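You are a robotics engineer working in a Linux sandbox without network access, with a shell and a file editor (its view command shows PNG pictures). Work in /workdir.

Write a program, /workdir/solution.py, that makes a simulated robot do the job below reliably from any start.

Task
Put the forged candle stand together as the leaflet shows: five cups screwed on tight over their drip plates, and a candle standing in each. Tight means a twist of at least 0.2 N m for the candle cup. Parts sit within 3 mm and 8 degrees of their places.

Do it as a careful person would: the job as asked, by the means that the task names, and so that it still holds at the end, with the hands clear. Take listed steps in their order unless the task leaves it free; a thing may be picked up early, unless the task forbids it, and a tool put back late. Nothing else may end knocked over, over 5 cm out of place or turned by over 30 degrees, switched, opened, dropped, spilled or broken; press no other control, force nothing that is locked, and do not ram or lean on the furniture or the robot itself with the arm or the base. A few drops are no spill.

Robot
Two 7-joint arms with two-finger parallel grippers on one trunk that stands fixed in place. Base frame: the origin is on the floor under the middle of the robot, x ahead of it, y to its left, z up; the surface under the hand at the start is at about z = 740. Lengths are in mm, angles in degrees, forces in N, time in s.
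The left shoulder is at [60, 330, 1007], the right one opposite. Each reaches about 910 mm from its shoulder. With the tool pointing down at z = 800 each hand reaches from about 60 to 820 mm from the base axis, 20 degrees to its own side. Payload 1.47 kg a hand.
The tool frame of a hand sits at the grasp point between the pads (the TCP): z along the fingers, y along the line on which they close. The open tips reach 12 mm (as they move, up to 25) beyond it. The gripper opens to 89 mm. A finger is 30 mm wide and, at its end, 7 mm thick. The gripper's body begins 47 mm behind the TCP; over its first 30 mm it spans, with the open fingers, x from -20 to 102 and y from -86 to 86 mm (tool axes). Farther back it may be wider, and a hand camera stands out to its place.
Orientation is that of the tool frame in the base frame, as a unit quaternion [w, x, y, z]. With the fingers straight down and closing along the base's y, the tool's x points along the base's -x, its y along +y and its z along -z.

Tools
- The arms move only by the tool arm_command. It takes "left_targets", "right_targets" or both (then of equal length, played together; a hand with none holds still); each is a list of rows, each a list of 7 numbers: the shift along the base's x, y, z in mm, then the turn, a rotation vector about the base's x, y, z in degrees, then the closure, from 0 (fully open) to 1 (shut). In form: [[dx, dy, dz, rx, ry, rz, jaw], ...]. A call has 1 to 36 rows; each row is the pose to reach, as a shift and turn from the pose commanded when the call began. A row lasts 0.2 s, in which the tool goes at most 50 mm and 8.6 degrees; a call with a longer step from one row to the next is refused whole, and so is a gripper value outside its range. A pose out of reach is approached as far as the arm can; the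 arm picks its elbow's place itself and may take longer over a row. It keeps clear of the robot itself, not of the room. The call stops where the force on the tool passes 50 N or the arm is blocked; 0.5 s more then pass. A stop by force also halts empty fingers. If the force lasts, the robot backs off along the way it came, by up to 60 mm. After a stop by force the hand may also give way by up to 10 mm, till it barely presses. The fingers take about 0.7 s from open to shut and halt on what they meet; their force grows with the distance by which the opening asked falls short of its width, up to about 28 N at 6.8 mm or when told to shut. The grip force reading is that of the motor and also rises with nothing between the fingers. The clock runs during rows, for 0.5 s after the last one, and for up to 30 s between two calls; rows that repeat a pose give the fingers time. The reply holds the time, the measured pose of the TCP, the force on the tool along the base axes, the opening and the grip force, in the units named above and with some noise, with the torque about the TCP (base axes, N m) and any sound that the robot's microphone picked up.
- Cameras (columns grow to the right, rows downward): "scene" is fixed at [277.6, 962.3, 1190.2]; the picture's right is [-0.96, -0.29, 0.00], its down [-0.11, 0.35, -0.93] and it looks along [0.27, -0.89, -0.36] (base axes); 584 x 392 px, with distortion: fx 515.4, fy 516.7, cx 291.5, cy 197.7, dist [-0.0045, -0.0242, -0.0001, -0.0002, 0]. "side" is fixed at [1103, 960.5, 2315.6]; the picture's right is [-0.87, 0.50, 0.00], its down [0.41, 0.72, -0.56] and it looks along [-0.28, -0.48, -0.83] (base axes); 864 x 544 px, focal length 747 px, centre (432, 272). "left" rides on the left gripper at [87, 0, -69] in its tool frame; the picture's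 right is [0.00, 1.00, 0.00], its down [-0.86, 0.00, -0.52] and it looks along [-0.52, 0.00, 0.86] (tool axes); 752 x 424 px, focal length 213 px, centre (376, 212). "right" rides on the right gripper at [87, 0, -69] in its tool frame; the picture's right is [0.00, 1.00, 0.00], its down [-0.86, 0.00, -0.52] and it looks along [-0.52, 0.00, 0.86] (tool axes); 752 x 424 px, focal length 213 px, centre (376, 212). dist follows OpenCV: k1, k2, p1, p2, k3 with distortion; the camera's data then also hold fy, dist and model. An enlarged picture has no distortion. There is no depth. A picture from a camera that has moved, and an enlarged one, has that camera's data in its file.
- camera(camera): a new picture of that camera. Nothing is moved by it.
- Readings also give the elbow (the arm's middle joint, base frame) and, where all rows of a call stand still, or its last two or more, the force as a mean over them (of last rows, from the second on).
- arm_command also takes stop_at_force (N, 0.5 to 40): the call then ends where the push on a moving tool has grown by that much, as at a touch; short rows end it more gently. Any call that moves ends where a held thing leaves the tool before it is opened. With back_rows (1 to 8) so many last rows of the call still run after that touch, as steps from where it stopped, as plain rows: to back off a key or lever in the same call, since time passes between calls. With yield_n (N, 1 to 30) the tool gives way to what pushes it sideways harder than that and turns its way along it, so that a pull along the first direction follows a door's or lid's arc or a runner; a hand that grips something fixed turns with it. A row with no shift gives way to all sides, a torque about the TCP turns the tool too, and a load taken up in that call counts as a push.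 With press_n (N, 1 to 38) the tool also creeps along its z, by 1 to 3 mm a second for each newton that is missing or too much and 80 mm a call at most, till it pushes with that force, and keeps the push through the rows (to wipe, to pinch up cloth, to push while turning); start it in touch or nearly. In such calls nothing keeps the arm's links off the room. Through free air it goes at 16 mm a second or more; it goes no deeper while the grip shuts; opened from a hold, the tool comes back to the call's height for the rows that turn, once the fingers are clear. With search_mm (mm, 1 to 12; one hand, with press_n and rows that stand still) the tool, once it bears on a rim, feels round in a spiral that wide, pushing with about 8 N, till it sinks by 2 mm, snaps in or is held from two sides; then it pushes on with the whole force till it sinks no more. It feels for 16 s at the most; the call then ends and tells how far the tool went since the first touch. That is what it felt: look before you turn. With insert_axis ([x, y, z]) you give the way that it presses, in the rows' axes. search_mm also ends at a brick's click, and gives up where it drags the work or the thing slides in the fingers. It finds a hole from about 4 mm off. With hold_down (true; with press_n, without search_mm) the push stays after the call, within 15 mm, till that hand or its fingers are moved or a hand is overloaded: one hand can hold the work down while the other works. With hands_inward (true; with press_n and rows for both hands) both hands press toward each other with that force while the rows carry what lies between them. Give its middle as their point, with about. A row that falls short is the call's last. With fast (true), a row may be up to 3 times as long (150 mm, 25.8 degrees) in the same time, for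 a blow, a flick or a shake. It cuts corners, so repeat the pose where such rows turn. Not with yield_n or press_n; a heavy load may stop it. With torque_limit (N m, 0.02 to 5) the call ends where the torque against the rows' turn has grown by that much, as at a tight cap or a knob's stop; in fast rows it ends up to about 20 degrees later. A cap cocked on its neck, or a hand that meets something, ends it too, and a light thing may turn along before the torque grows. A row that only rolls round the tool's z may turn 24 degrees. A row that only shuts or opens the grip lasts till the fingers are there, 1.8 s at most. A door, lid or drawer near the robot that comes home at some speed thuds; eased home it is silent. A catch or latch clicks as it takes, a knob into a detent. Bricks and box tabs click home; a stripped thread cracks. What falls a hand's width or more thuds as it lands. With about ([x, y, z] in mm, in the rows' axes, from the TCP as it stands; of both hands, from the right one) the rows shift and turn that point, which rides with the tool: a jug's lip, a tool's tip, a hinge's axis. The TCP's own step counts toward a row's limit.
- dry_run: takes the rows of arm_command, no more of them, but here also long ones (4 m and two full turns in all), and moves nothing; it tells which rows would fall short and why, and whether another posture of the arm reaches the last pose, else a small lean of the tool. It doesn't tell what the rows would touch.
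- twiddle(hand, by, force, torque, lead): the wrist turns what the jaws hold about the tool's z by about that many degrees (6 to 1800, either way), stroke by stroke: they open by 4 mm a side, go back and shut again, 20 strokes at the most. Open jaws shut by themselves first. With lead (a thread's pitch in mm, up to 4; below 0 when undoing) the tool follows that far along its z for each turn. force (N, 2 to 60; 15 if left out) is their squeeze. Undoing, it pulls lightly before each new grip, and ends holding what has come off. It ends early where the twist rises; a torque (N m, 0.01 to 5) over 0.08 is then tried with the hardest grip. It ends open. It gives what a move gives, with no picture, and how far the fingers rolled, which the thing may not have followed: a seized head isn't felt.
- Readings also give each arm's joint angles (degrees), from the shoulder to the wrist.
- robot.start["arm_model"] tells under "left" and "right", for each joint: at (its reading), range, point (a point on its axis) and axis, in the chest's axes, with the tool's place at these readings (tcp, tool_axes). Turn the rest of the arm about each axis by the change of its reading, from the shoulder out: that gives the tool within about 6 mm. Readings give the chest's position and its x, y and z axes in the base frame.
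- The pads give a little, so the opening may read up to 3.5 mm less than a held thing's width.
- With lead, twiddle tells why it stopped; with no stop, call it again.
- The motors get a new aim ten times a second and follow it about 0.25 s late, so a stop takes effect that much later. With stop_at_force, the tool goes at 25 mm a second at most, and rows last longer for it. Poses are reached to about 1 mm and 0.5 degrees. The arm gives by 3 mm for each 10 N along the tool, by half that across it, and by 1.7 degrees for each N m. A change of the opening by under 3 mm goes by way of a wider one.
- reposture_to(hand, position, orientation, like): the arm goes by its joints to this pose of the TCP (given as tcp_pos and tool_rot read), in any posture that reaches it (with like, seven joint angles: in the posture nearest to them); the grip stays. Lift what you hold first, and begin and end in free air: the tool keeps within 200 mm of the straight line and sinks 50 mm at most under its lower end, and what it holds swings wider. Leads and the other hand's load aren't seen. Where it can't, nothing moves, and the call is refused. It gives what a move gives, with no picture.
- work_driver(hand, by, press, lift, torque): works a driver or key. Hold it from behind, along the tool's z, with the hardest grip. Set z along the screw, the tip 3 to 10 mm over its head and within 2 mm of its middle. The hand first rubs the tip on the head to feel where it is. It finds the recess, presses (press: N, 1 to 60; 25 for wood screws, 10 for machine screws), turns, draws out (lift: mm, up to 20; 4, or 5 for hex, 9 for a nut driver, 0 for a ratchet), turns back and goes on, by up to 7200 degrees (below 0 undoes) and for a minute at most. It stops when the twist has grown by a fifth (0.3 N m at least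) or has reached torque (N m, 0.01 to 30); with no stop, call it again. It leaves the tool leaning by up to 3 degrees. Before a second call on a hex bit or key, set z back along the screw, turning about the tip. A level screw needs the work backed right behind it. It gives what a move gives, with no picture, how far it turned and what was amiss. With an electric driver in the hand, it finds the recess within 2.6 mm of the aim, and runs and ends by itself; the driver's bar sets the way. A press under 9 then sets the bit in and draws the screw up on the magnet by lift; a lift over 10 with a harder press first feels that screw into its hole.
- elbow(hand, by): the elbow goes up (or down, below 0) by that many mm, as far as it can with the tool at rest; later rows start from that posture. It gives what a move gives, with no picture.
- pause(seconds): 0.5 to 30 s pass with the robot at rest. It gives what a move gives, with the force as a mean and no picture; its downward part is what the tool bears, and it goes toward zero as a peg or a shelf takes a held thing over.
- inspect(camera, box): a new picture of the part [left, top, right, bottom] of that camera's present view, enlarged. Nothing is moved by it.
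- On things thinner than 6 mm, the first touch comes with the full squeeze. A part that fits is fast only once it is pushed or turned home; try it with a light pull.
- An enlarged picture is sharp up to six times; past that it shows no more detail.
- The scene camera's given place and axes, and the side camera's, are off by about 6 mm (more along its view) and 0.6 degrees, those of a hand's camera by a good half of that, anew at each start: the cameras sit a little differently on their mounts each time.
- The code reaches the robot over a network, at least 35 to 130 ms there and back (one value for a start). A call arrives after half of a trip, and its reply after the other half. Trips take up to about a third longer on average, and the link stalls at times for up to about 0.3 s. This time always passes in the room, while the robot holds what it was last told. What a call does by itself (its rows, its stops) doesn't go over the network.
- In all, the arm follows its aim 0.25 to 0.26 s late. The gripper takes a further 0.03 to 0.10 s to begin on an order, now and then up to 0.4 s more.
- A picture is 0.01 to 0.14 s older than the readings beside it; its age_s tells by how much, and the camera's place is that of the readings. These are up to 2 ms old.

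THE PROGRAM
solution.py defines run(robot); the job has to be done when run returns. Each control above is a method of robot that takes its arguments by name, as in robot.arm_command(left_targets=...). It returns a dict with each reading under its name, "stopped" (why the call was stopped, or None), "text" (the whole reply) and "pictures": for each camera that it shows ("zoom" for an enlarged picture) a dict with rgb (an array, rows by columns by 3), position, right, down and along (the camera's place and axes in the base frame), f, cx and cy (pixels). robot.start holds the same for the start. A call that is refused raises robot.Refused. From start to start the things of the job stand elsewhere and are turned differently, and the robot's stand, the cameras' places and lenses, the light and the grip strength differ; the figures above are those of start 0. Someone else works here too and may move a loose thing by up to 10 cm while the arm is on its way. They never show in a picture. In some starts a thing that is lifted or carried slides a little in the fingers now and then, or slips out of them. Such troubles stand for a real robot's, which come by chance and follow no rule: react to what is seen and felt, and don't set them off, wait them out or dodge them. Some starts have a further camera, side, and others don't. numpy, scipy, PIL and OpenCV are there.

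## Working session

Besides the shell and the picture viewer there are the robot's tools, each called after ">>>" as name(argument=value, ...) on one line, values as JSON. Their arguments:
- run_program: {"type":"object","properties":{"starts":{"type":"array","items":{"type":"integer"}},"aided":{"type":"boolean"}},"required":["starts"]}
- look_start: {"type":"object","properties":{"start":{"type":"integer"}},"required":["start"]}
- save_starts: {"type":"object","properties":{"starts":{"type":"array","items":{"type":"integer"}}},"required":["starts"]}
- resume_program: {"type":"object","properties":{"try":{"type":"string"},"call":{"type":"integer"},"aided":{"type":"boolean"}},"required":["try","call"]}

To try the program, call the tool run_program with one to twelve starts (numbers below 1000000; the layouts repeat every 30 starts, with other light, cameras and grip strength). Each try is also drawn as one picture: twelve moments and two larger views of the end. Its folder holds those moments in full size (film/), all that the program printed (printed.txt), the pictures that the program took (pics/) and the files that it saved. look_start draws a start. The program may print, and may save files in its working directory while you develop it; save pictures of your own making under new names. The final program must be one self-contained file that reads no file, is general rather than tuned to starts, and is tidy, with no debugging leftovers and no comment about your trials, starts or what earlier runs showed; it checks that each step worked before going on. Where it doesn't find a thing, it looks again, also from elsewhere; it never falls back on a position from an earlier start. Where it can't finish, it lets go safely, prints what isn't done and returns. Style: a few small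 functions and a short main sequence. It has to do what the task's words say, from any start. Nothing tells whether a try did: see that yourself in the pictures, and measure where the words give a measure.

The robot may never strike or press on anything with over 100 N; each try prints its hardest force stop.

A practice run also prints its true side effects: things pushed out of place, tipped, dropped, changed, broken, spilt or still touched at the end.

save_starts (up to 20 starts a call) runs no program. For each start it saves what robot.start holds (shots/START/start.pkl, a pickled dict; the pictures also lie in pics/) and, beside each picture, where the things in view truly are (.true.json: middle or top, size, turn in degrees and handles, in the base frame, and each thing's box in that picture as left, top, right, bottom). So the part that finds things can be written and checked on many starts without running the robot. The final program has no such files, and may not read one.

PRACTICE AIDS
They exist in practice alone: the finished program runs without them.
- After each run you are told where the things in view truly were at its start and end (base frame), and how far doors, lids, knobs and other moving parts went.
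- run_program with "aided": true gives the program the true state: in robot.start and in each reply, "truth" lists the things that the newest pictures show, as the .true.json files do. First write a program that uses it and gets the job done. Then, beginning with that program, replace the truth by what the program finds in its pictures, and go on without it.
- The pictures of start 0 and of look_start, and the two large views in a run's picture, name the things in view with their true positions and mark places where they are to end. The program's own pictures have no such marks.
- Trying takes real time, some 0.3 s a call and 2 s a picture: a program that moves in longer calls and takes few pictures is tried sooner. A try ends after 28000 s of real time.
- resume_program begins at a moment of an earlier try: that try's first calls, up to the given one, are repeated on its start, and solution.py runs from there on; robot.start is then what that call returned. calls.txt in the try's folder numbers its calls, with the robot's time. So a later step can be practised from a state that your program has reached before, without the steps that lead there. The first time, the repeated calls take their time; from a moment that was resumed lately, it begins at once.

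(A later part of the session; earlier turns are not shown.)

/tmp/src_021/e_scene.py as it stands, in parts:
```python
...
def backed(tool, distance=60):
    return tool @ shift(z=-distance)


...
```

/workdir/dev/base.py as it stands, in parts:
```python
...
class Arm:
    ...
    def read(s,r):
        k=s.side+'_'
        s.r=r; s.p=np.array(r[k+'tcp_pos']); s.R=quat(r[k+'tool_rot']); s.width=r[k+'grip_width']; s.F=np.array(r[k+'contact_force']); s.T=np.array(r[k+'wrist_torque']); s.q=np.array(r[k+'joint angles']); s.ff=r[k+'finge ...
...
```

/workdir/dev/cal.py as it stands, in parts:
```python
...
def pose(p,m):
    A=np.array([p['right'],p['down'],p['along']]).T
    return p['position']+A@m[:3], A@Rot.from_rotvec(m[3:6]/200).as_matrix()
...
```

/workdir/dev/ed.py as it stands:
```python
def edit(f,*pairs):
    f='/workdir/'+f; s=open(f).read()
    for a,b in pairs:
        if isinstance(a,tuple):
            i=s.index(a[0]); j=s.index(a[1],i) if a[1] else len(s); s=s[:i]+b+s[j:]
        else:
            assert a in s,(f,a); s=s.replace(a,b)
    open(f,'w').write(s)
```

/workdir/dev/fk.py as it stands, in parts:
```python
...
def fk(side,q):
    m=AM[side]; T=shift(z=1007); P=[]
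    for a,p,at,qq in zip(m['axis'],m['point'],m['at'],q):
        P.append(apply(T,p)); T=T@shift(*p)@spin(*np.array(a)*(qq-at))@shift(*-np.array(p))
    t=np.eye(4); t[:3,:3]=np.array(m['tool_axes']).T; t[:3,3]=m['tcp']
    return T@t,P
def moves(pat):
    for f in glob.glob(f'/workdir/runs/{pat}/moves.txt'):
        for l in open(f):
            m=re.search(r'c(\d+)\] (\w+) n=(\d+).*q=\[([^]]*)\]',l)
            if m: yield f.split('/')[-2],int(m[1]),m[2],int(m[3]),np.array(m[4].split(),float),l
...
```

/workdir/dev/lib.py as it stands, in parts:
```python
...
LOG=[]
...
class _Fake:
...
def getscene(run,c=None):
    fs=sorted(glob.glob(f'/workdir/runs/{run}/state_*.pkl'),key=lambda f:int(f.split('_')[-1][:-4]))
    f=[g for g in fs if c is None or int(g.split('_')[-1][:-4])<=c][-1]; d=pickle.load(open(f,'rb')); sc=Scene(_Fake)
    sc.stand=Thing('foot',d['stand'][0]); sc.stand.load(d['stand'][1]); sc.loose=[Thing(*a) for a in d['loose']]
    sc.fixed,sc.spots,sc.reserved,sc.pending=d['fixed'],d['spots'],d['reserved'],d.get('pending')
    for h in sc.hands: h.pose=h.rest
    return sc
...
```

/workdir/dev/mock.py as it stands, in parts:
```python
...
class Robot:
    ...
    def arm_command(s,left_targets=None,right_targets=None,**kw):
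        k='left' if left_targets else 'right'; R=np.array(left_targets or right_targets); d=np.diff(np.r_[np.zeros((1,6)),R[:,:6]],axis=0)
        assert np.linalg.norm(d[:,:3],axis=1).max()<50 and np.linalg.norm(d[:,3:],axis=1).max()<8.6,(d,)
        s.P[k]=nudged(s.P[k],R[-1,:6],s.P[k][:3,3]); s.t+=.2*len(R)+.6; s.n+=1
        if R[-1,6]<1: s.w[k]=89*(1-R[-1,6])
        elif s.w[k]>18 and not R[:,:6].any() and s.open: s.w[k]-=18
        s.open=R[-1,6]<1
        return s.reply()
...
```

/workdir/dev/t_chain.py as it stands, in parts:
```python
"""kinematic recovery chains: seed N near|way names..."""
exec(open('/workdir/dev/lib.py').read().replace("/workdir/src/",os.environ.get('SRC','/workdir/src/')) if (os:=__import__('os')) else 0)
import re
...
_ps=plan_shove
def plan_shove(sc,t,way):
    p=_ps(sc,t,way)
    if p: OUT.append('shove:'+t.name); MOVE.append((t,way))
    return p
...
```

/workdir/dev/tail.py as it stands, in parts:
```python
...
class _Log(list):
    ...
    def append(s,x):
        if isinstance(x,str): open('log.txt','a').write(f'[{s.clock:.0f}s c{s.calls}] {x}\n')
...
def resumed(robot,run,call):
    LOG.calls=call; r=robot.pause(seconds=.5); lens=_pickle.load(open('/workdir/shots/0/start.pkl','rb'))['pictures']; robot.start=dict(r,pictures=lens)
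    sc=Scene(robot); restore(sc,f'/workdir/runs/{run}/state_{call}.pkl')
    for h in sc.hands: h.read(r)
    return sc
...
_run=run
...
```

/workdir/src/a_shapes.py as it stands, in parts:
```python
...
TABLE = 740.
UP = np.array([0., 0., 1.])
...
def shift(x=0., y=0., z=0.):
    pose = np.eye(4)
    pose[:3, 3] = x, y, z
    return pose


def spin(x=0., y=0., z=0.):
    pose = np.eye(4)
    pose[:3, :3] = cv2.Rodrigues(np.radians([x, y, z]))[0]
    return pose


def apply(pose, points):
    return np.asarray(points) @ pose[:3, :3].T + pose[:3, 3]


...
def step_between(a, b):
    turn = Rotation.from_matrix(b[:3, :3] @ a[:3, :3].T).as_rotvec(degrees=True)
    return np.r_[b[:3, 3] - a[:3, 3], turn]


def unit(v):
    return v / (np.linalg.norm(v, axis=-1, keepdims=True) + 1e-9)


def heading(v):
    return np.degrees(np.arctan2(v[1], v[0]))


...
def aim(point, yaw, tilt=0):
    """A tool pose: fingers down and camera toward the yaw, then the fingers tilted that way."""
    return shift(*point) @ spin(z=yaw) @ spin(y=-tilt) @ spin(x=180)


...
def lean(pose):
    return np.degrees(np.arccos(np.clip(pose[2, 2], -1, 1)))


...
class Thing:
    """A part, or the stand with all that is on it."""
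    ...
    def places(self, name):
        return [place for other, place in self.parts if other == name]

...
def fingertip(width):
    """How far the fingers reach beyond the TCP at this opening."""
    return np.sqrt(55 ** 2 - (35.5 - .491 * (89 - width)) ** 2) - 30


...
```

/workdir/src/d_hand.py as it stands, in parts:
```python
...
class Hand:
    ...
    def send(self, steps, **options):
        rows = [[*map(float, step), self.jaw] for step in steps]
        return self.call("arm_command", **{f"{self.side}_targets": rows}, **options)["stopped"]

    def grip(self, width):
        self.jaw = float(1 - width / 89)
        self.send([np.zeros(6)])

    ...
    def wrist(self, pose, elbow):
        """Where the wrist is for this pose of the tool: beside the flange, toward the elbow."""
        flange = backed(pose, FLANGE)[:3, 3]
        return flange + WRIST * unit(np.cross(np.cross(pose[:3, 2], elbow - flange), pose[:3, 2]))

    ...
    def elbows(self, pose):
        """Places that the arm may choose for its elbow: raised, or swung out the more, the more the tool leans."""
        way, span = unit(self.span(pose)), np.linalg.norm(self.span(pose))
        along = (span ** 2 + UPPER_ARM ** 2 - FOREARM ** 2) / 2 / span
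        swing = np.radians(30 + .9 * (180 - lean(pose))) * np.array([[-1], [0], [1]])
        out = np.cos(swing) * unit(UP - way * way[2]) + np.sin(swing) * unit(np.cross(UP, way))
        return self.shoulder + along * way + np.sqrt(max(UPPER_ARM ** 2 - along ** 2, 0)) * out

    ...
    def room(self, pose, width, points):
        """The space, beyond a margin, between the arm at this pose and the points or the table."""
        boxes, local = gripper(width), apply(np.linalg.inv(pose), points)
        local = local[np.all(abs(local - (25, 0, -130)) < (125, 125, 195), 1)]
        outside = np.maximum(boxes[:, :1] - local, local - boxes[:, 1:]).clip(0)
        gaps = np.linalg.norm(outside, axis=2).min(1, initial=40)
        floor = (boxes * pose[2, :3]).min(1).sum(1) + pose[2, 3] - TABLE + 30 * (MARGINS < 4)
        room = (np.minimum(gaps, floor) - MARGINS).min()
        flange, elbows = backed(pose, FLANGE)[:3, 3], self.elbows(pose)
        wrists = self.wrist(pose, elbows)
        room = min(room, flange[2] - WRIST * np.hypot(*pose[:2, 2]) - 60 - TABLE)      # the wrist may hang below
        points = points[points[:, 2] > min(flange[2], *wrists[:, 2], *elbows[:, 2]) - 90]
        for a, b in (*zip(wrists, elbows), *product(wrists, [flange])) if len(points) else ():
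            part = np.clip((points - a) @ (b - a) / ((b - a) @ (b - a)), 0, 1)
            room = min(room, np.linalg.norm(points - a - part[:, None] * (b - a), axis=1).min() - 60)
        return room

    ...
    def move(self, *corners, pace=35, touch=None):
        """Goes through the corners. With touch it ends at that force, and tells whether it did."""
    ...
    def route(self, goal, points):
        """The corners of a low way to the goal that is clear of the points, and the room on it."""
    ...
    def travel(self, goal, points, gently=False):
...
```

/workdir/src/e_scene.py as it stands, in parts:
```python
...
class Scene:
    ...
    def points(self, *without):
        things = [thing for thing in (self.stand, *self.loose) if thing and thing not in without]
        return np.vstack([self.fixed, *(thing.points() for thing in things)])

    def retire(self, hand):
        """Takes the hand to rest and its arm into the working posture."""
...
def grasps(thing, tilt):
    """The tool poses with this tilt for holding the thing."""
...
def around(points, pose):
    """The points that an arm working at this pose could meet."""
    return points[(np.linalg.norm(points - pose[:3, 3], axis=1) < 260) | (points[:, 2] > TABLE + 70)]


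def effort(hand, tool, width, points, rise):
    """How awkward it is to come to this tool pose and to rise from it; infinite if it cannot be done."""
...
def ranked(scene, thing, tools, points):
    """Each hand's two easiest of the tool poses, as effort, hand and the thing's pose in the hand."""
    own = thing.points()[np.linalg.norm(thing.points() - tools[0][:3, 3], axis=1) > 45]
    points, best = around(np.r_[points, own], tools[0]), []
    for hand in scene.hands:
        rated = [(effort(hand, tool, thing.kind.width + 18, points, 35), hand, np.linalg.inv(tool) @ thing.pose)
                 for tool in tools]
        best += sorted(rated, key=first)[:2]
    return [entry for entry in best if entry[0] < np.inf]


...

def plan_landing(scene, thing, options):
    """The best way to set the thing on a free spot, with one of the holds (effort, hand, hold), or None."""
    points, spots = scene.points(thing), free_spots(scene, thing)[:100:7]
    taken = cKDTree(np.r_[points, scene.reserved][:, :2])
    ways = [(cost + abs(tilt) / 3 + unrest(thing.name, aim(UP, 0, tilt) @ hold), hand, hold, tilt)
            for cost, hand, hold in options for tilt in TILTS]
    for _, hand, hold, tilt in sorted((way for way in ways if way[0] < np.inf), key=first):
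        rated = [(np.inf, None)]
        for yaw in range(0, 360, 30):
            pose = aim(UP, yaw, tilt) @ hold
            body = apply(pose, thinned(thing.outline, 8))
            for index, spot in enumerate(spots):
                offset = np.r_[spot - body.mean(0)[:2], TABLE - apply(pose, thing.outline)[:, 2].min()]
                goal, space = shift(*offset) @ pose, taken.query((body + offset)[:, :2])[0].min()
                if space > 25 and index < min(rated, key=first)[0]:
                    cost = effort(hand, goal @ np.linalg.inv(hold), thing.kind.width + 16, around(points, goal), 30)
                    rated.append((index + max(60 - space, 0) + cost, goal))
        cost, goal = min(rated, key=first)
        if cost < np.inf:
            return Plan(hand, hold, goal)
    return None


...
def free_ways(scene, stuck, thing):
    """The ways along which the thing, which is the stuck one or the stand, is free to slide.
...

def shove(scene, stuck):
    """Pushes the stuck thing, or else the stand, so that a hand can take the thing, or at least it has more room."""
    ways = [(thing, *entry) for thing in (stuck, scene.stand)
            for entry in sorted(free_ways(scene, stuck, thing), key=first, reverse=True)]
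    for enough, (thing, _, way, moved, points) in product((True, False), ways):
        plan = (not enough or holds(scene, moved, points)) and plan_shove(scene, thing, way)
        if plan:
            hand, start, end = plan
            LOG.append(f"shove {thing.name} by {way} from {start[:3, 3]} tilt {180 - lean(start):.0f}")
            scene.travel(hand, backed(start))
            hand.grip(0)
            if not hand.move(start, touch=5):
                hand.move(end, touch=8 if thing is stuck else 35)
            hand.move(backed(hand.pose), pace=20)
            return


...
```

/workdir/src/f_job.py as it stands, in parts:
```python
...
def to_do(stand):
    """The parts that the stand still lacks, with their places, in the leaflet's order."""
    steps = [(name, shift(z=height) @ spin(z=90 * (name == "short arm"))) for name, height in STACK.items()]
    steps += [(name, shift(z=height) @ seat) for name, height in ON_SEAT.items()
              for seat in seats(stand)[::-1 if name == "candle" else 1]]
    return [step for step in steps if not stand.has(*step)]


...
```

```bash
cd /workdir; python3 - <<'E'
import sys; sys.path.insert(0,'dev')
from ed import edit
edit('src/e_scene.py',('''def plan_landing(scene, thing, options):''','''def righting(scene, thing, points):
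    """How awkward it will be to stand the thing up, for which the fingers must slant toward its base."""
    if abs(lean(thing.pose) - 90) > 15:
        return 0
    return sum(min([100, *(effort(hand, tool, thing.kind.width + 18, points, 35) for tool in grasps(thing, tilt)
                           if tool[:3, 2] @ thing.pose[:3, 2] < -.3 for hand in scene.hands)]) for tilt in (55, -35))


def plan_landing(scene, thing, options):'''),
('''                    cost = effort(hand, goal @ np.linalg.inv(hold), thing.kind.width + 16, around(points, goal), 30)
                    rated.append((index + max(60 - space, 0) + cost, goal))
''','''                    near = around(points, goal)
                    cost = effort(hand, goal @ np.linalg.inv(hold), thing.kind.width + 16, near, 30)
                    if cost < np.inf:
                        cost += index + max(60 - space, 0) + righting(scene, Thing(thing.name, goal), near)
                        rated.append((cost, goal))
'''),
(('def plan_shove','def shove'),'''def pushers(along):
    """Poses for pushing that way with the shut fingers' lowest edge at the origin, and how high their front edge is."""
    tips = np.array([(x, y, fingertip(0)) for x in (-15.5, 15.5) for y in (-7, 7)])
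    for yaw, (tilt, roll) in product(range(0, 360, 30), ((0, 0), (25, 0), (45, 0), (-25, 0), (0, 20), (0, -20))):
        tool = aim((0, 0, 0), heading(along) + yaw, tilt) @ spin(x=roll)
        corners = apply(tool, tips)
        ahead, height = corners @ along, corners[:, 2] - corners[:, 2].min()
        lowest = corners[height < 1].mean(0)
        front = np.argmax(ahead - height / 10)
        yield shift(*-lowest - (ahead[front] - lowest @ along) * along) @ tool, height[front]


def plan_shove(scene, thing, way):
    """The hand that can best push the thing along the way with its shut fingers, and their first and last pose."""
    body, along = thing.points(), unit(way)
    near, middle = around(scene.points(thing), shift(*body.mean(0))), body[body[:, 2] < TABLE + 60].mean(0)
    ahead, rated = (body - middle) @ along, [(np.inf,)]
    in_line = abs(np.cross(body - middle, along)[:, 2]) < 15
    for height in TABLE + np.array([2, 11, 19]):
        met = in_line & (abs(body[:, 2] - height - 6) < 4)
        back = ahead[met].min(initial=0)
        rear, top = np.r_[middle[:2], height] + back * along, body[in_line & (abs(ahead - back) < 8), 2].max(initial=0)
        for (tool, edge), hand in product(pushers(along), scene.hands) if met.any() else ():
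            start, end = (shift(*point) @ tool for point in (rear - 12 * along, rear + way))
            wedges = height + edge > (TABLE + 8 if thing is scene.stand else top - 1)
            cost = np.inf if wedges else (180 - lean(tool)) / 3 + effort(hand, start, 0, np.r_[near, body], 30)
            for part in (.25, .5, .75, 1) if cost < np.inf else ():
                cost += effort(hand, shift(*part * (end - start)[:3, 3]) @ start, 0, near, 30) / 4
            rated.append((cost, hand, start, end))
        if min(rated, key=first)[0] < np.inf:
            return min(rated, key=first)[1:]
    return None


'''))
E
(timeout 575 python3 dev/t_chain.py 1 60 near plate cup candle > /tmp/r0.txt 2>&1 &) ; timeout 575 python3 dev/t_chain.py 2 60 way > /tmp/r1.txt 2>&1; while pgrep -f t_chain.py >/dev/null; do sleep 2; done; cat /tmp/r0.txt /tmp/r1.txt | cut -c1-170
```

```text
1 040_start68 candle [458.  -0.] rel [ 60. -81.] FAIL 35s
8 045_start74 cup [261. -57.] rel [-122.   22.] OK shove:foot | move up 10s
12 040_start61 candle [538. -72.] rel [ 75. -70.] OK shove:candle | move up 5s
20 041_start72 candle [300. 120.] rel [-120.  160.] OK shove:candle | move up 7s
37 045_start69 cup [339.  75.] rel [-80.  95.] OK move move up 5s
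38 041_start70 candle [230.  58.] rel [-153.  -25.] OK shove:foot | move up 5s
44 039_start49 candle [ 483. -105.] rel [  65. -144.] OK shove:candle | move up 14s
46 040_start60 candle [363.  30.] rel [-37.  91.] OK shove:candle | move up 4s
57 040_start64 candle [347. 100.] rel [-74. 120.] OK shove:candle | move up 6s
59 039_start48 candle [386. 236.] rel [  9. 177.] OK shove:candle | move up 5s
60 [(('candle', False, False), 1), (('candle', True, False), 11), (('candle', True, True), 7), (('cup', True, False), 14), (('cup', True, True), 1), (('plate', True, Fals
10 040_start63 candle [411.  54.] rel [ 11. 114.] OK shove:candle | up 2s
29 039_start50 candle [288. -63.] rel [-111.   38.] FAIL 17s
52 039_start51 candle [449. 162.] rel [ 70. 102.] OK shove:foot | shove:candle | up 19s
56 041_start82 candle [606. -10.] rel [207. -30.] OK shove:candle | move up 4s
60 [(('candle', False, False), 1), (('candle', True, False), 13), (('candle', True, True), 3), (('collar', True, False), 6), (('cup', True, False), 13), (('long arm', Tru
```

```bash
cd /workdir; python3 -c "
import cv2,numpy as np
a,b=[cv2.imread(f'/tmp/m{i}.png')[:,:500] for i in (1,2)]
cv2.imwrite('/tmp/m.png',cv2.resize(np.hstack([a,b]),None,fx=1.5,fy=1.5))"
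```

```text
(no output)
```

View /tmp/m.png

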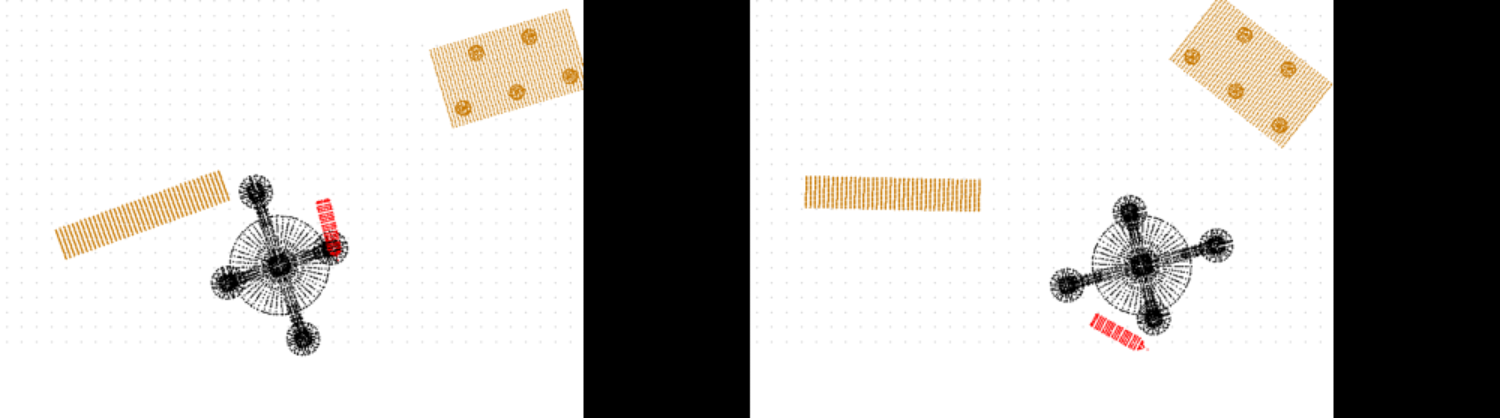

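```bash
cd /workdir; python3 - <<'E'
import sys; sys.path.insert(0,'dev')
from ed import edit
edit('src/e_scene.py',('''    for yaw, (tilt, roll) in product(range(0, 360, 30), ((0, 0), (25, 0), (45, 0), (-25, 0), (0, 20), (0, -20))):
        tool = aim((0, 0, 0), heading(along) + yaw, tilt) @ spin(x=roll)
''','''    slants = [*(spin(y=tilt) for tilt in (0, 25, 45, -33)), *(spin(x=roll) for roll in (24, -24, 45, -45))]
    for yaw, slant in product(range(0, 360, 30), slants):
        tool = aim((0, 0, 0), heading(along) + yaw) @ slant
'''))
exec(open('dev/lib.py').read()); print(np.allclose(aim(UP,30,25),aim(UP,30)@spin(y=25)))
E
(timeout 575 python3 dev/t_chain.py 1 100 near candle > /tmp/r0.txt 2>&1 &) ; timeout 575 python3 dev/t_chain.py 2 150 near cup plate spindle > /tmp/r1.txt 2>&1; while pgrep -f t_chain.py >/dev/null; do sleep 2; done; cat /tmp/r0.txt /tmp/r1.txt | grep -v "OK shove:[a-z]* | \(move \)*up" | cut -c1-300;  cat /tmp/r0.txt /tmp/r1.txt | grep -o "OK shove:[a-z]*" | sort | uniq -c
```

```text
True
35 045_start88 candle [226. -84.] rel [-154.   -4.] OK shove:foot | shove:candle | move up 8s
43 045_start88 candle [462. 153.] rel [ 82. 234.] OK shove:candle | shove:candle | up 44s
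73 039_start48 candle [297. 157.] rel [-80.  98.] FAIL 23s
100 [(('candle', False, False), 1), (('candle', True, False), 71), (('candle', True, True), 28)]
10 045_start69 cup [320.   1.] rel [-100.   21.] OK shove:cup | shove:cup | shove:cup | move up 121s
11 041_start72 cup [ 343. -115.] rel [-77. -75.] FAIL 64s
51 041_start84 cup [260. -55.] rel [-123.    6.] FAIL shove:foot NOROUTE | shove:foot NOROUTE | shove:foot NOROUTE | shove:foot NOROUTE | 28s
59 040_start68 cup [358. 229.] rel [-40. 149.] OK move move up 6s
     21 OK shove:candle
      5 OK shove:cup
      9 OK shove:foot
      2 OK shove:spindle
```

```bash
cd /workdir; tail -3 /tmp/r1.txt | cut -c1-300; cat > dev/x_go.py <<'E'

def experiment(robot):
    global Scene
    scene=resumed(robot,RUN,CALL); scene.upset=True
    Scene=lambda r:scene
    _run(robot)
E
(cat dev/x_go.py; echo "RUN,CALL='046_start80',653") > /tmp/x.py; cat dev/build.sh; sh dev/build.sh /tmp/x.py; tail -2 solution.py; sed -n 650,656p runs/046_start80/calls.txt | cut -c1-100
```

```text
56 041_start75 cup [293. -82.] rel [-104.  -63.] OK shove:cup | up 23s
58 041_start75 spindle [292.  23.] rel [-105.   42.] OK shove:spindle | up 5s
59 040_start68 cup [358. 229.] rel [-40. 149.] OK move move up 6s
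cd /workdir; cat src/[a-y]_*.py dev/tail.py $1 > solution.py; python3 -m py_compile solution.py
    _run(robot)
RUN,CALL='046_start80',653
650 1775.3 s arm_command
651 1776.2 s arm_command
652 1778.8 s arm_command
653 1778.8 s inspect
654 1805.4 s arm_command
655 1806.8 s reposture_to
656 1813.3 s arm_command
```

>>> resume_program(try="046_start80", call=653)

```text
start 80: the program ran to its end; ended at 2899 s after 751 calls; force stops 0; side effects: none; picture: runs/048_start80/film.png
truly, at the start (base frame, mm): candle stand foot middle [801.0, 124.0, 840.0], turned -81.0 degrees; twisted sleeve middle [436.0, 87.0, 771.0], turned -52.0 degrees; long scrolled arm middle [938.0, 307.0, 768.0], turned 158.0 degrees; brass collar middle [381.0, 131.0, 753.0], turned -93.0 degrees; short scrolled arm middle [617.0, 364.0, 765.0], turned 80.0 degrees; bright spindle middle [670.0, 197.0, 763.0], turned -62.0 degrees; drip plate middle [735.0, -182.0, 760.0], turned -128.0 degrees; candle middle [517.0, 415.0, 791.0], turned -91.0 degrees; drip plate middle [679.0, -253.0, 760.0], turned -128.0 degrees; candle middle [515.0, 359.0, 791.0], turned -91.0 degrees; drip plate middle [624.0, -324.0, 760.0], turned -128.0 degrees; candle middle [514.0, 303.0, 791.0], turned -91.0 degrees; drip plate middle [770.0, -267.0, 760.0], turned -128.0 degrees; candle middle [513.0, 247.0, 791.0], turned -91.0 degrees; drip plate middle [714.0, -338.0, 760.0], turned -128.0 degrees; candle middle [512.0, 191.0, 791.0], turned -91.0 degrees
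truly, at the end (base frame, mm): candle stand foot middle [381.0, -61.0, 840.0], turned -53.0 degrees; twisted sleeve middle [380.0, -62.0, 795.0], turned -71.0 degrees; long scrolled arm middle [380.0, -61.0, 854.0], turned 127.0 degrees; brass collar middle [380.0, -61.0, 855.0], turned -110.0 degrees; short scrolled arm middle [380.0, -61.0, 894.0], turned 37.0 degrees; bright spindle middle [380.0, -61.0, 908.0], turned -95.0 degrees; drip plate middle [721.0, -165.0, 760.0], turned -123.0 degrees; candle middle [468.0, -341.0, 786.0], turned -165.0 degrees; drip plate middle [380.0, -61.0, 935.0], turned -96.0 degrees; candle middle [306.0, -117.0, 964.0], turned 161.0 degrees; drip plate middle [619.0, -313.0, 760.0], turned -121.0 degrees; candle middle [490.0, -114.0, 750.0], turned 4.0 degrees; drip plate middle [762.0, -246.0, 760.0], turned -136.0 degrees; candle middle [305.0, 39.0, 932.0], turned -98.0 degrees; drip plate middle [512.0, -223.0, 744.0], turned -160.0 degrees; candle middle [284.0, 52.0, 751.0], turned -72.0 degrees
Trouble: the stand is not where it was
Trouble: the stand is not where it was
Trouble: the stand is not where it was
Trouble: the stand is not where it was
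Trouble: the stand is not where it was
Trouble: the stand is not where it was
Trouble: the stand is not where it was
Trouble: the stand is not where it was
Trouble: the stand is not where it was
Trouble: the stand is not where it was
Trouble: the stand is not where it was
Not done: candle, candle, candle
```

```bash
cd /workdir; cat dev/fk.py | head -30; cat > /tmp/t.py <<'E'
exec(open('/workdir/dev/lib.py').read())
sc=getscene('046_start79',848); print(sc.stand.pose[:3,3],[(apply(sc.stand.pose@p,(0,0,100)).round()) for p in sc.stand.places('candle')])
sc2=getscene('046_start79',903); print(sc2.stand.pose[:3,3])
h=sc.hands[1]; tool=aim((288.5,148.9,767.5),90); print(h.room(tool,39,sc.stand.points())); E=h.elbows(tool); print(E,h.wrist(tool,E))
M=_Fake.start['arm_model']['right']; q=[40,31,26,113,-21,40,-10]; T=np.eye(4)
js=M['joints'] if 'joints' in M else M
for j,a in zip(js,q):
    p=np.array(j['point'],float); print(apply(T,p)+(0,0,1007)); T=T@shift(*p)@spin(*np.array(j['axis'])*(a-j['at']))@shift(*-p)
E
python3 /tmp/t.py
```

```text
exec(open('/workdir/dev/lib.py').read())
import re
AM=_Fake.start['arm_model']
def fk(side,q):
    m=AM[side]; T=shift(z=1007); P=[]
    for a,p,at,qq in zip(m['axis'],m['point'],m['at'],q):
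        P.append(apply(T,p)); T=T@shift(*p)@spin(*np.array(a)*(qq-at))@shift(*-np.array(p))
    t=np.eye(4); t[:3,:3]=np.array(m['tool_axes']).T; t[:3,3]=m['tcp']
    return T@t,P
def moves(pat):
    for f in glob.glob(f'/workdir/runs/{pat}/moves.txt'):
        for l in open(f):
            m=re.search(r'c(\d+)\] (\w+) n=(\d+).*q=\[([^]]*)\]',l)
            if m: yield f.split('/')[-2],int(m[1]),m[2],int(m[3]),np.array(m[4].split(),float),l
def swivel(h,P):
    way=unit(P[4]-h.shoulder); up=unit(UP-way*way[2]); e=P[3]-h.shoulder
    return np.degrees(np.arctan2(np.cross(up,e)@way,e@up))*-h.sign
[422.54  38.53 740.  ] [array([399., 161., 986.]), array([447., -84., 986.]), array([ 336.,   22., 1022.]), array([ 509.,   55., 1022.])]
[422.62  38.56 740.  ]
2.282105215228718
[[ 243.81 -211.68 1209.09]
 [ 139.86 -162.63 1239.88]
 [  36.34 -112.69 1209.09]] [[ 279.15   73.48 1014.3 ]
 [ 255.77   80.31 1014.3 ]
 [ 235.75   94.18 1014.3 ]]Traceback (most recent call last):
  File "/tmp/t.py", line 8, in <module>
    p=np.array(j['point'],float); print(apply(T,p)+(0,0,1007)); T=T@shift(*p)@spin(*np.array(j['axis'])*(a-j['at']))@shift(*-p)
               ~^^^^^^^^^
TypeError: string indices must be integers, not 'str'
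```

```bash
cd /workdir; cat > /tmp/t.py <<'E'
exec(open('/workdir/dev/fk.py').read())
sc=getscene('046_start79',848); T,P=fk('right',[40,31,26,113,-21,40,-10]); print(T[:3,3]); print(np.array(P))
pts=sc.stand.points()
for a,b in zip(P[3:],P[4:]):
    if np.linalg.norm(b-a)>1:
        t=np.clip((pts-a)@(b-a)/((b-a)@(b-a)),0,1); d=np.linalg.norm(pts-a-t[:,None]*(b-a),axis=1); print(d.min(),pts[d.argmin()])
# nearest approaches of the wrist to the stand without contact
import collections
out=[]
for run in [g.split('/')[-1] for g in glob.glob('/workdir/runs/04[56]_*')]:
    cs=sorted(int(f.split('_')[-1][:-4]) for f in glob.glob(f'/workdir/runs/{run}/state_*.pkl')); cache={}
    for _,c,side,n,q,l in moves(run):
        k=[x for x in cs if x<c]
        if len(k)<4: continue
        if k[-1] not in cache: cache[k[-1]]=cKDTree(getscene(run,k[-1]).stand.points())
        T,P=fk(side,q); d,i=cache[k[-1]].query(P[4]); out.append((d,run,c,(cache[k[-1]].data[i]-P[4]).round(),'leant' in l))
for o in sorted(out,key=first)[:12]: print(o)
E
python3 /tmp/t.py
```

```text
[290.27 153.19 774.13]
[[  60.   -330.   1007.  ]
 [  60.   -330.   1007.  ]
 [ 175.57 -233.03 1258.17]
 [ 191.73 -189.44 1233.89]
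 [ 273.63   77.13 1020.37]
 [ 273.63   77.13 1020.37]
 [ 289.05  152.3   923.93]]
74.22745103537802 [ 327.87   28.02 1002.  ]
75.43791870473234 [ 327.87   28.02 1002.  ]
(71.83668519783647, '045_start88', 394, array([ -7., -16., -70.]), False)
(71.83668519783647, '045_start88', 395, array([ -7., -16., -70.]), False)
(73.8262256234531, '046_start78', 612, array([-49.,  40., -38.]), False)
(75.43791870473237, '046_start79', 853, array([ 54., -49., -18.]), True)
(77.49652654052066, '046_start78', 613, array([-53.,  46., -33.]), False)
(83.4828259042318, '046_start80', 817, array([-11.,  81., -16.]), False)
(83.49656537643524, '046_start80', 764, array([ -7.,  81., -17.]), False)
(85.34559132002423, '045_start87', 436, array([-29., -36., -72.]), False)
(85.34559132002423, '045_start87', 437, array([-29., -36., -72.]), False)
(86.07701221286075, '046_start79', 852, array([ 56., -48., -45.]), False)
(86.07701221286075, '046_start79', 854, array([ 56., -48., -45.]), True)
(86.14009473023853, '046_start80', 870, array([ -6.,  84., -17.]), False)
```

```bash
cd /workdir; python3 - <<'E'
import sys; sys.path.insert(0,'dev')
from ed import edit
edit('src/d_hand.py',('''            room = min(room, np.linalg.norm(points - a - part[:, None] * (b - a), axis=1).min() - 60)
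''','''            offsets = (points - a - part[:, None] * (b - a)) * (.75, .75, 1)    # the links are wider than deep
            room = min(room, np.linalg.norm(offsets, axis=1).min() - 60)
'''))
edit('src/e_scene.py',('''        if min(rated, key=first)[0] < np.inf:
            return min(rated, key=first)[1:]
    return None


def shove''','''        for _, hand, start, end in sorted(rated, key=first)[:3]:
            if hand.route(backed(start), scene.points())[0] > -15:
                return hand, start, end
    return None


def shove'''),
('''            rated.append((cost, hand, start, end))
''','''            rated += [(cost, hand, start, end)] * bool(cost < np.inf)
'''),
('''    ahead, rated = (body - middle) @ along, [(np.inf,)]
    in_line = abs(np.cross(body - middle, along)[:, 2]) < 15
''','''    ahead, in_line = (body - middle) @ along, abs(np.cross(body - middle, along)[:, 2]) < 15
'''),
('''        met = in_line & (abs(body[:, 2] - height - 6) < 4)
''','''        met, rated = in_line & (abs(body[:, 2] - height - 6) < 4), []
'''),
('''    ways = [(thing, *entry) for thing in (stuck, scene.stand)
''','''    for hand in scene.hands:
        scene.retire(hand)
        hand.grip(0)
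    ways = [(thing, *entry) for thing in (stuck, scene.stand)
'''),
('''            scene.travel(hand, backed(start))
            hand.grip(0)
''','''            scene.travel(hand, backed(start))
'''),
('touch=8 if thing is stuck else 35','touch=8 if thing is stuck else 30'))
E
sed -i 's/^Hand.grip=.*/Hand.grip=lambda s,w:setattr(s,"width",w)\nScene.retire=lambda s,h:setattr(h,"pose",h.rest)/' dev/t_chain.py
cat > dev/stress2.py <<'E'

_rng=np.random.default_rng(int(_time.time()*1000)%2**31+_os.getpid()); _lower=lower
_when={('cup',int(_rng.integers(2,5))),('candle',int(_rng.integers(0,3))),('candle',4)}; _drops=[]
def lower(sc,h,place):
    key=h.held.name,len(sc.stand.places(h.held.name))
    if key not in _when: return _lower(sc,h,place)
    _when.discard(key); _drops.append(key); pts=sc.points(h.held); tree=cKDTree(pts); opts=[]
    for _ in range(60):
        at=apply(sc.stand.pose@spin(z=45+90*_rng.integers(4)+_rng.uniform(-12,12)),(_rng.uniform(100,135),0,0))
        if at[0]<340: continue
        yaw=_rng.uniform(0,360)
        for z in range(40,330,15):
            tool=aim(at+(0,0,z),yaw); own=apply(tool@h.hold,h.held.outline)
            if own[:,2].min()>TABLE+25 and tree.query(own)[0].min()>10 and effort(h,tool,55,pts,30)<np.inf: opts.append((z,tool)); break
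        if len(opts)>=4: break
    sc.travel(h,min(opts,key=first)[1]); sc.pending=None
    rows=[[0,0,0,0,0,0,max(1-(h.width+25)/89,0)]]*4
    h.read(h.robot.arm_command(**{h.side+'_targets':rows})); LOG.append(f'DROP {key} at {h.pose[:3,3]}')
    h.read(h.robot.arm_command(**{h.side+'_targets':[[0,0,30,0,0,0,rows[0][6]],[0,0,30,0,0,0,1.]]}))
    h.send([np.zeros(6)])
_fh=free_hands; _fails=[]
def free_hands(sc):
    _fails.append((len(sc.stand.parts) if sc.stand else 0,len(_drops)))
    if _fails.count(_fails[-1])>5: raise _GiveUp
    return _fh(sc)
class _GiveUp(BaseException): pass
_wd=withdraw
def withdraw(sc):
    if not to_do(sc.stand):
        for h in sc.hands: sc.retire(h); h.grip(0)
        fake=Thing('cup',shift(900,0,TABLE)); ways=[w[1] for w in free_ways(sc,fake,sc.stand)]
        for i in _rng.permutation(len(ways)):
            plan=plan_shove(sc,sc.stand,ways[i])
            if plan:
                hand,start,end=plan; LOG.append(f'TEST shove from {sc.stand.pose[:3,3]} by {ways[i]} z axis {start[:3,2]*10} y axis {start[:3,1]*10}')
                sc.travel(hand,backed(start))
                if not hand.move(start,touch=5): LOG.append(f'TEST stopped {hand.move(end,touch=30)} F {hand.force} miss {step_between(end,hand.pose)}')
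                hand.move(backed(hand.pose),pace=20); break
    _wd(sc)
def experiment(robot):
    try: _run(robot)
    except _GiveUp: print('given up')
E
(ONLY=10,11,51 timeout 280 python3 dev/t_chain.py 2 60 near cup plate spindle > /tmp/r1.txt 2>&1 &) ; timeout 280 python3 dev/t_chain.py 1 36 near candle > /tmp/r0.txt 2>&1; while pgrep -f t_chain.py >/dev/null; do sleep 2; done; cat /tmp/r0.txt /tmp/r1.txt | cut -c1-200; sed -n '/^def pushers/,/^def make_room/p' src/e_scene.py
```

```text
2 040_start66 candle [645. 111.] rel [225.  71.] OK shove:candle | move up 4s
4 041_start70 candle [418.  -7.] rel [ 35. -90.] OK shove:candle | up 3s
5 045_start74 candle [327.  17.] rel [-55.  97.] OK shove:candle | move up 8s
6 041_start83 candle [ 444. -186.] rel [  -2. -137.] OK shove:candle | move up 4s
7 045_start87 candle [ 432. -170.] rel [  30. -108.] OK shove:foot | up 10s
11 040_start62 candle [452. -11.] rel [ 75. -70.] OK shove:candle | shove:candle | shove:candle | up 75s
14 045_start76 candle [288. 114.] rel [-114.   73.] OK shove:candle | move up 4s
15 040_start60 candle [ 290. -198.] rel [-110. -138.] OK shove:candle | up 2s
16 041_start85 candle [540.  52.] rel [160.  -6.] OK shove:candle | up 2s
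17 040_start61 candle [555. -67.] rel [ 92. -65.] OK shove:candle | up 4s
27 040_start66 candle [265. 125.] rel [-155.   85.] OK shove:candle | move up 6s
30 041_start85 candle [297. 132.] rel [-82.  75.] OK shove:foot | up 22s
35 045_start88 candle [226. -84.] rel [-154.   -4.] OK shove:foot | shove:candle | move up 12s
36 [(('candle', True, False), 23), (('candle', True, True), 13)]
10 045_start69 cup [320.   1.] rel [-100.   21.] OK shove:cup | shove:cup | shove:cup | move up 119s
11 041_start72 cup [ 343. -115.] rel [-77. -75.] FAIL 68s
51 041_start84 cup [260. -55.] rel [-123.    6.] OK shove:foot | shove:cup | move up 33s
60 [(('cup', False, False), 1), (('cup', True, True), 2)]
def pushers(along):
    """Poses for pushing that way with the shut fingers' lowest edge at the origin, and how high their front edge is."""
    tips = np.array([(x, y, fingertip(0)) for x in (-15.5, 15.5) for y in (-7, 7)])
    slants = [*(spin(y=tilt) for tilt in (0, 25, 45, -33)), *(spin(x=roll) for roll in (24, -24, 45, -45))]
    for yaw, slant in product(range(0, 360, 30), slants):
        tool = aim((0, 0, 0), heading(along) + yaw) @ slant
        corners = apply(tool, tips)
        ahead, height = corners @ along, corners[:, 2] - corners[:, 2].min()
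        lowest = corners[height < 1].mean(0)
        front = np.argmax(ahead - height / 10)
        yield shift(*-lowest - (ahead[front] - lowest @ along) * along) @ tool, height[front]


def plan_shove(scene, thing, way):
    """The hand that can best push the thing along the way with its shut fingers, and their first and last pose."""
    body, along = thing.points(), unit(way)
    near, middle = around(scene.points(thing), shift(*body.mean(0))), body[body[:, 2] < TABLE + 60].mean(0)
    ahead, in_line = (body - middle) @ along, abs(np.cross(body - middle, along)[:, 2]) < 15
    for height in TABLE + np.array([2, 11, 19]):
        met, rated = in_line & (abs(body[:, 2] - height - 6) < 4), []
        back = ahead[met].min(initial=0)
        rear, top = np.r_[middle[:2], height] + back * along, body[in_line & (abs(ahead - back) < 8), 2].max(initial=0)
        for (tool, edge), hand in product(pushers(along), scene.hands) if met.any() else ():
            start, end = (shift(*point) @ tool for point in (rear - 12 * along, rear + way))
            wedges = height + edge > (TABLE + 8 if thing is scene.stand else top - 1)
            cost = np.inf if wedges else (180 - lean(tool)) / 3 + effort(hand, start, 0, np.r_[near, body], 30)
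            for part in (.25, .5, .75, 1) if cost < np.inf else ():
                cost += effort(hand, shift(*part * (end - start)[:3, 3]) @ start, 0, near, 30) / 4
            rated += [(cost, hand, start, end)] * bool(cost < np.inf)
        for _, hand, start, end in sorted(rated, key=first)[:3]:
            if hand.route(backed(start), scene.points())[0] > -15:
                return hand, start, end
    return None


def shove(scene, stuck):
    """Pushes the stuck thing, or else the stand, so that a hand can take the thing, or at least it has more room."""
    for hand in scene.hands:
        scene.retire(hand)
        hand.grip(0)
    ways = [(thing, *entry) for thing in (stuck, scene.stand)
            for entry in sorted(free_ways(scene, stuck, thing), key=first, reverse=True)]
    for enough, (thing, _, way, moved, points) in product((True, False), ways):
        plan = (not enough or holds(scene, moved, points)) and plan_shove(scene, thing, way)
        if plan:
            hand, start, end = plan
            LOG.append(f"shove {thing.name} by {way} from {start[:3, 3]} tilt {180 - lean(start):.0f}")
            scene.travel(hand, backed(start))
            if not hand.move(start, touch=5):
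                hand.move(end, touch=8 if thing is stuck else 30)
            hand.move(backed(hand.pose), pace=20)
            return


def make_room(scene, stuck):
```

```bash
cd /workdir; sh dev/build.sh dev/stress2.py
```

```text
(no output)
```

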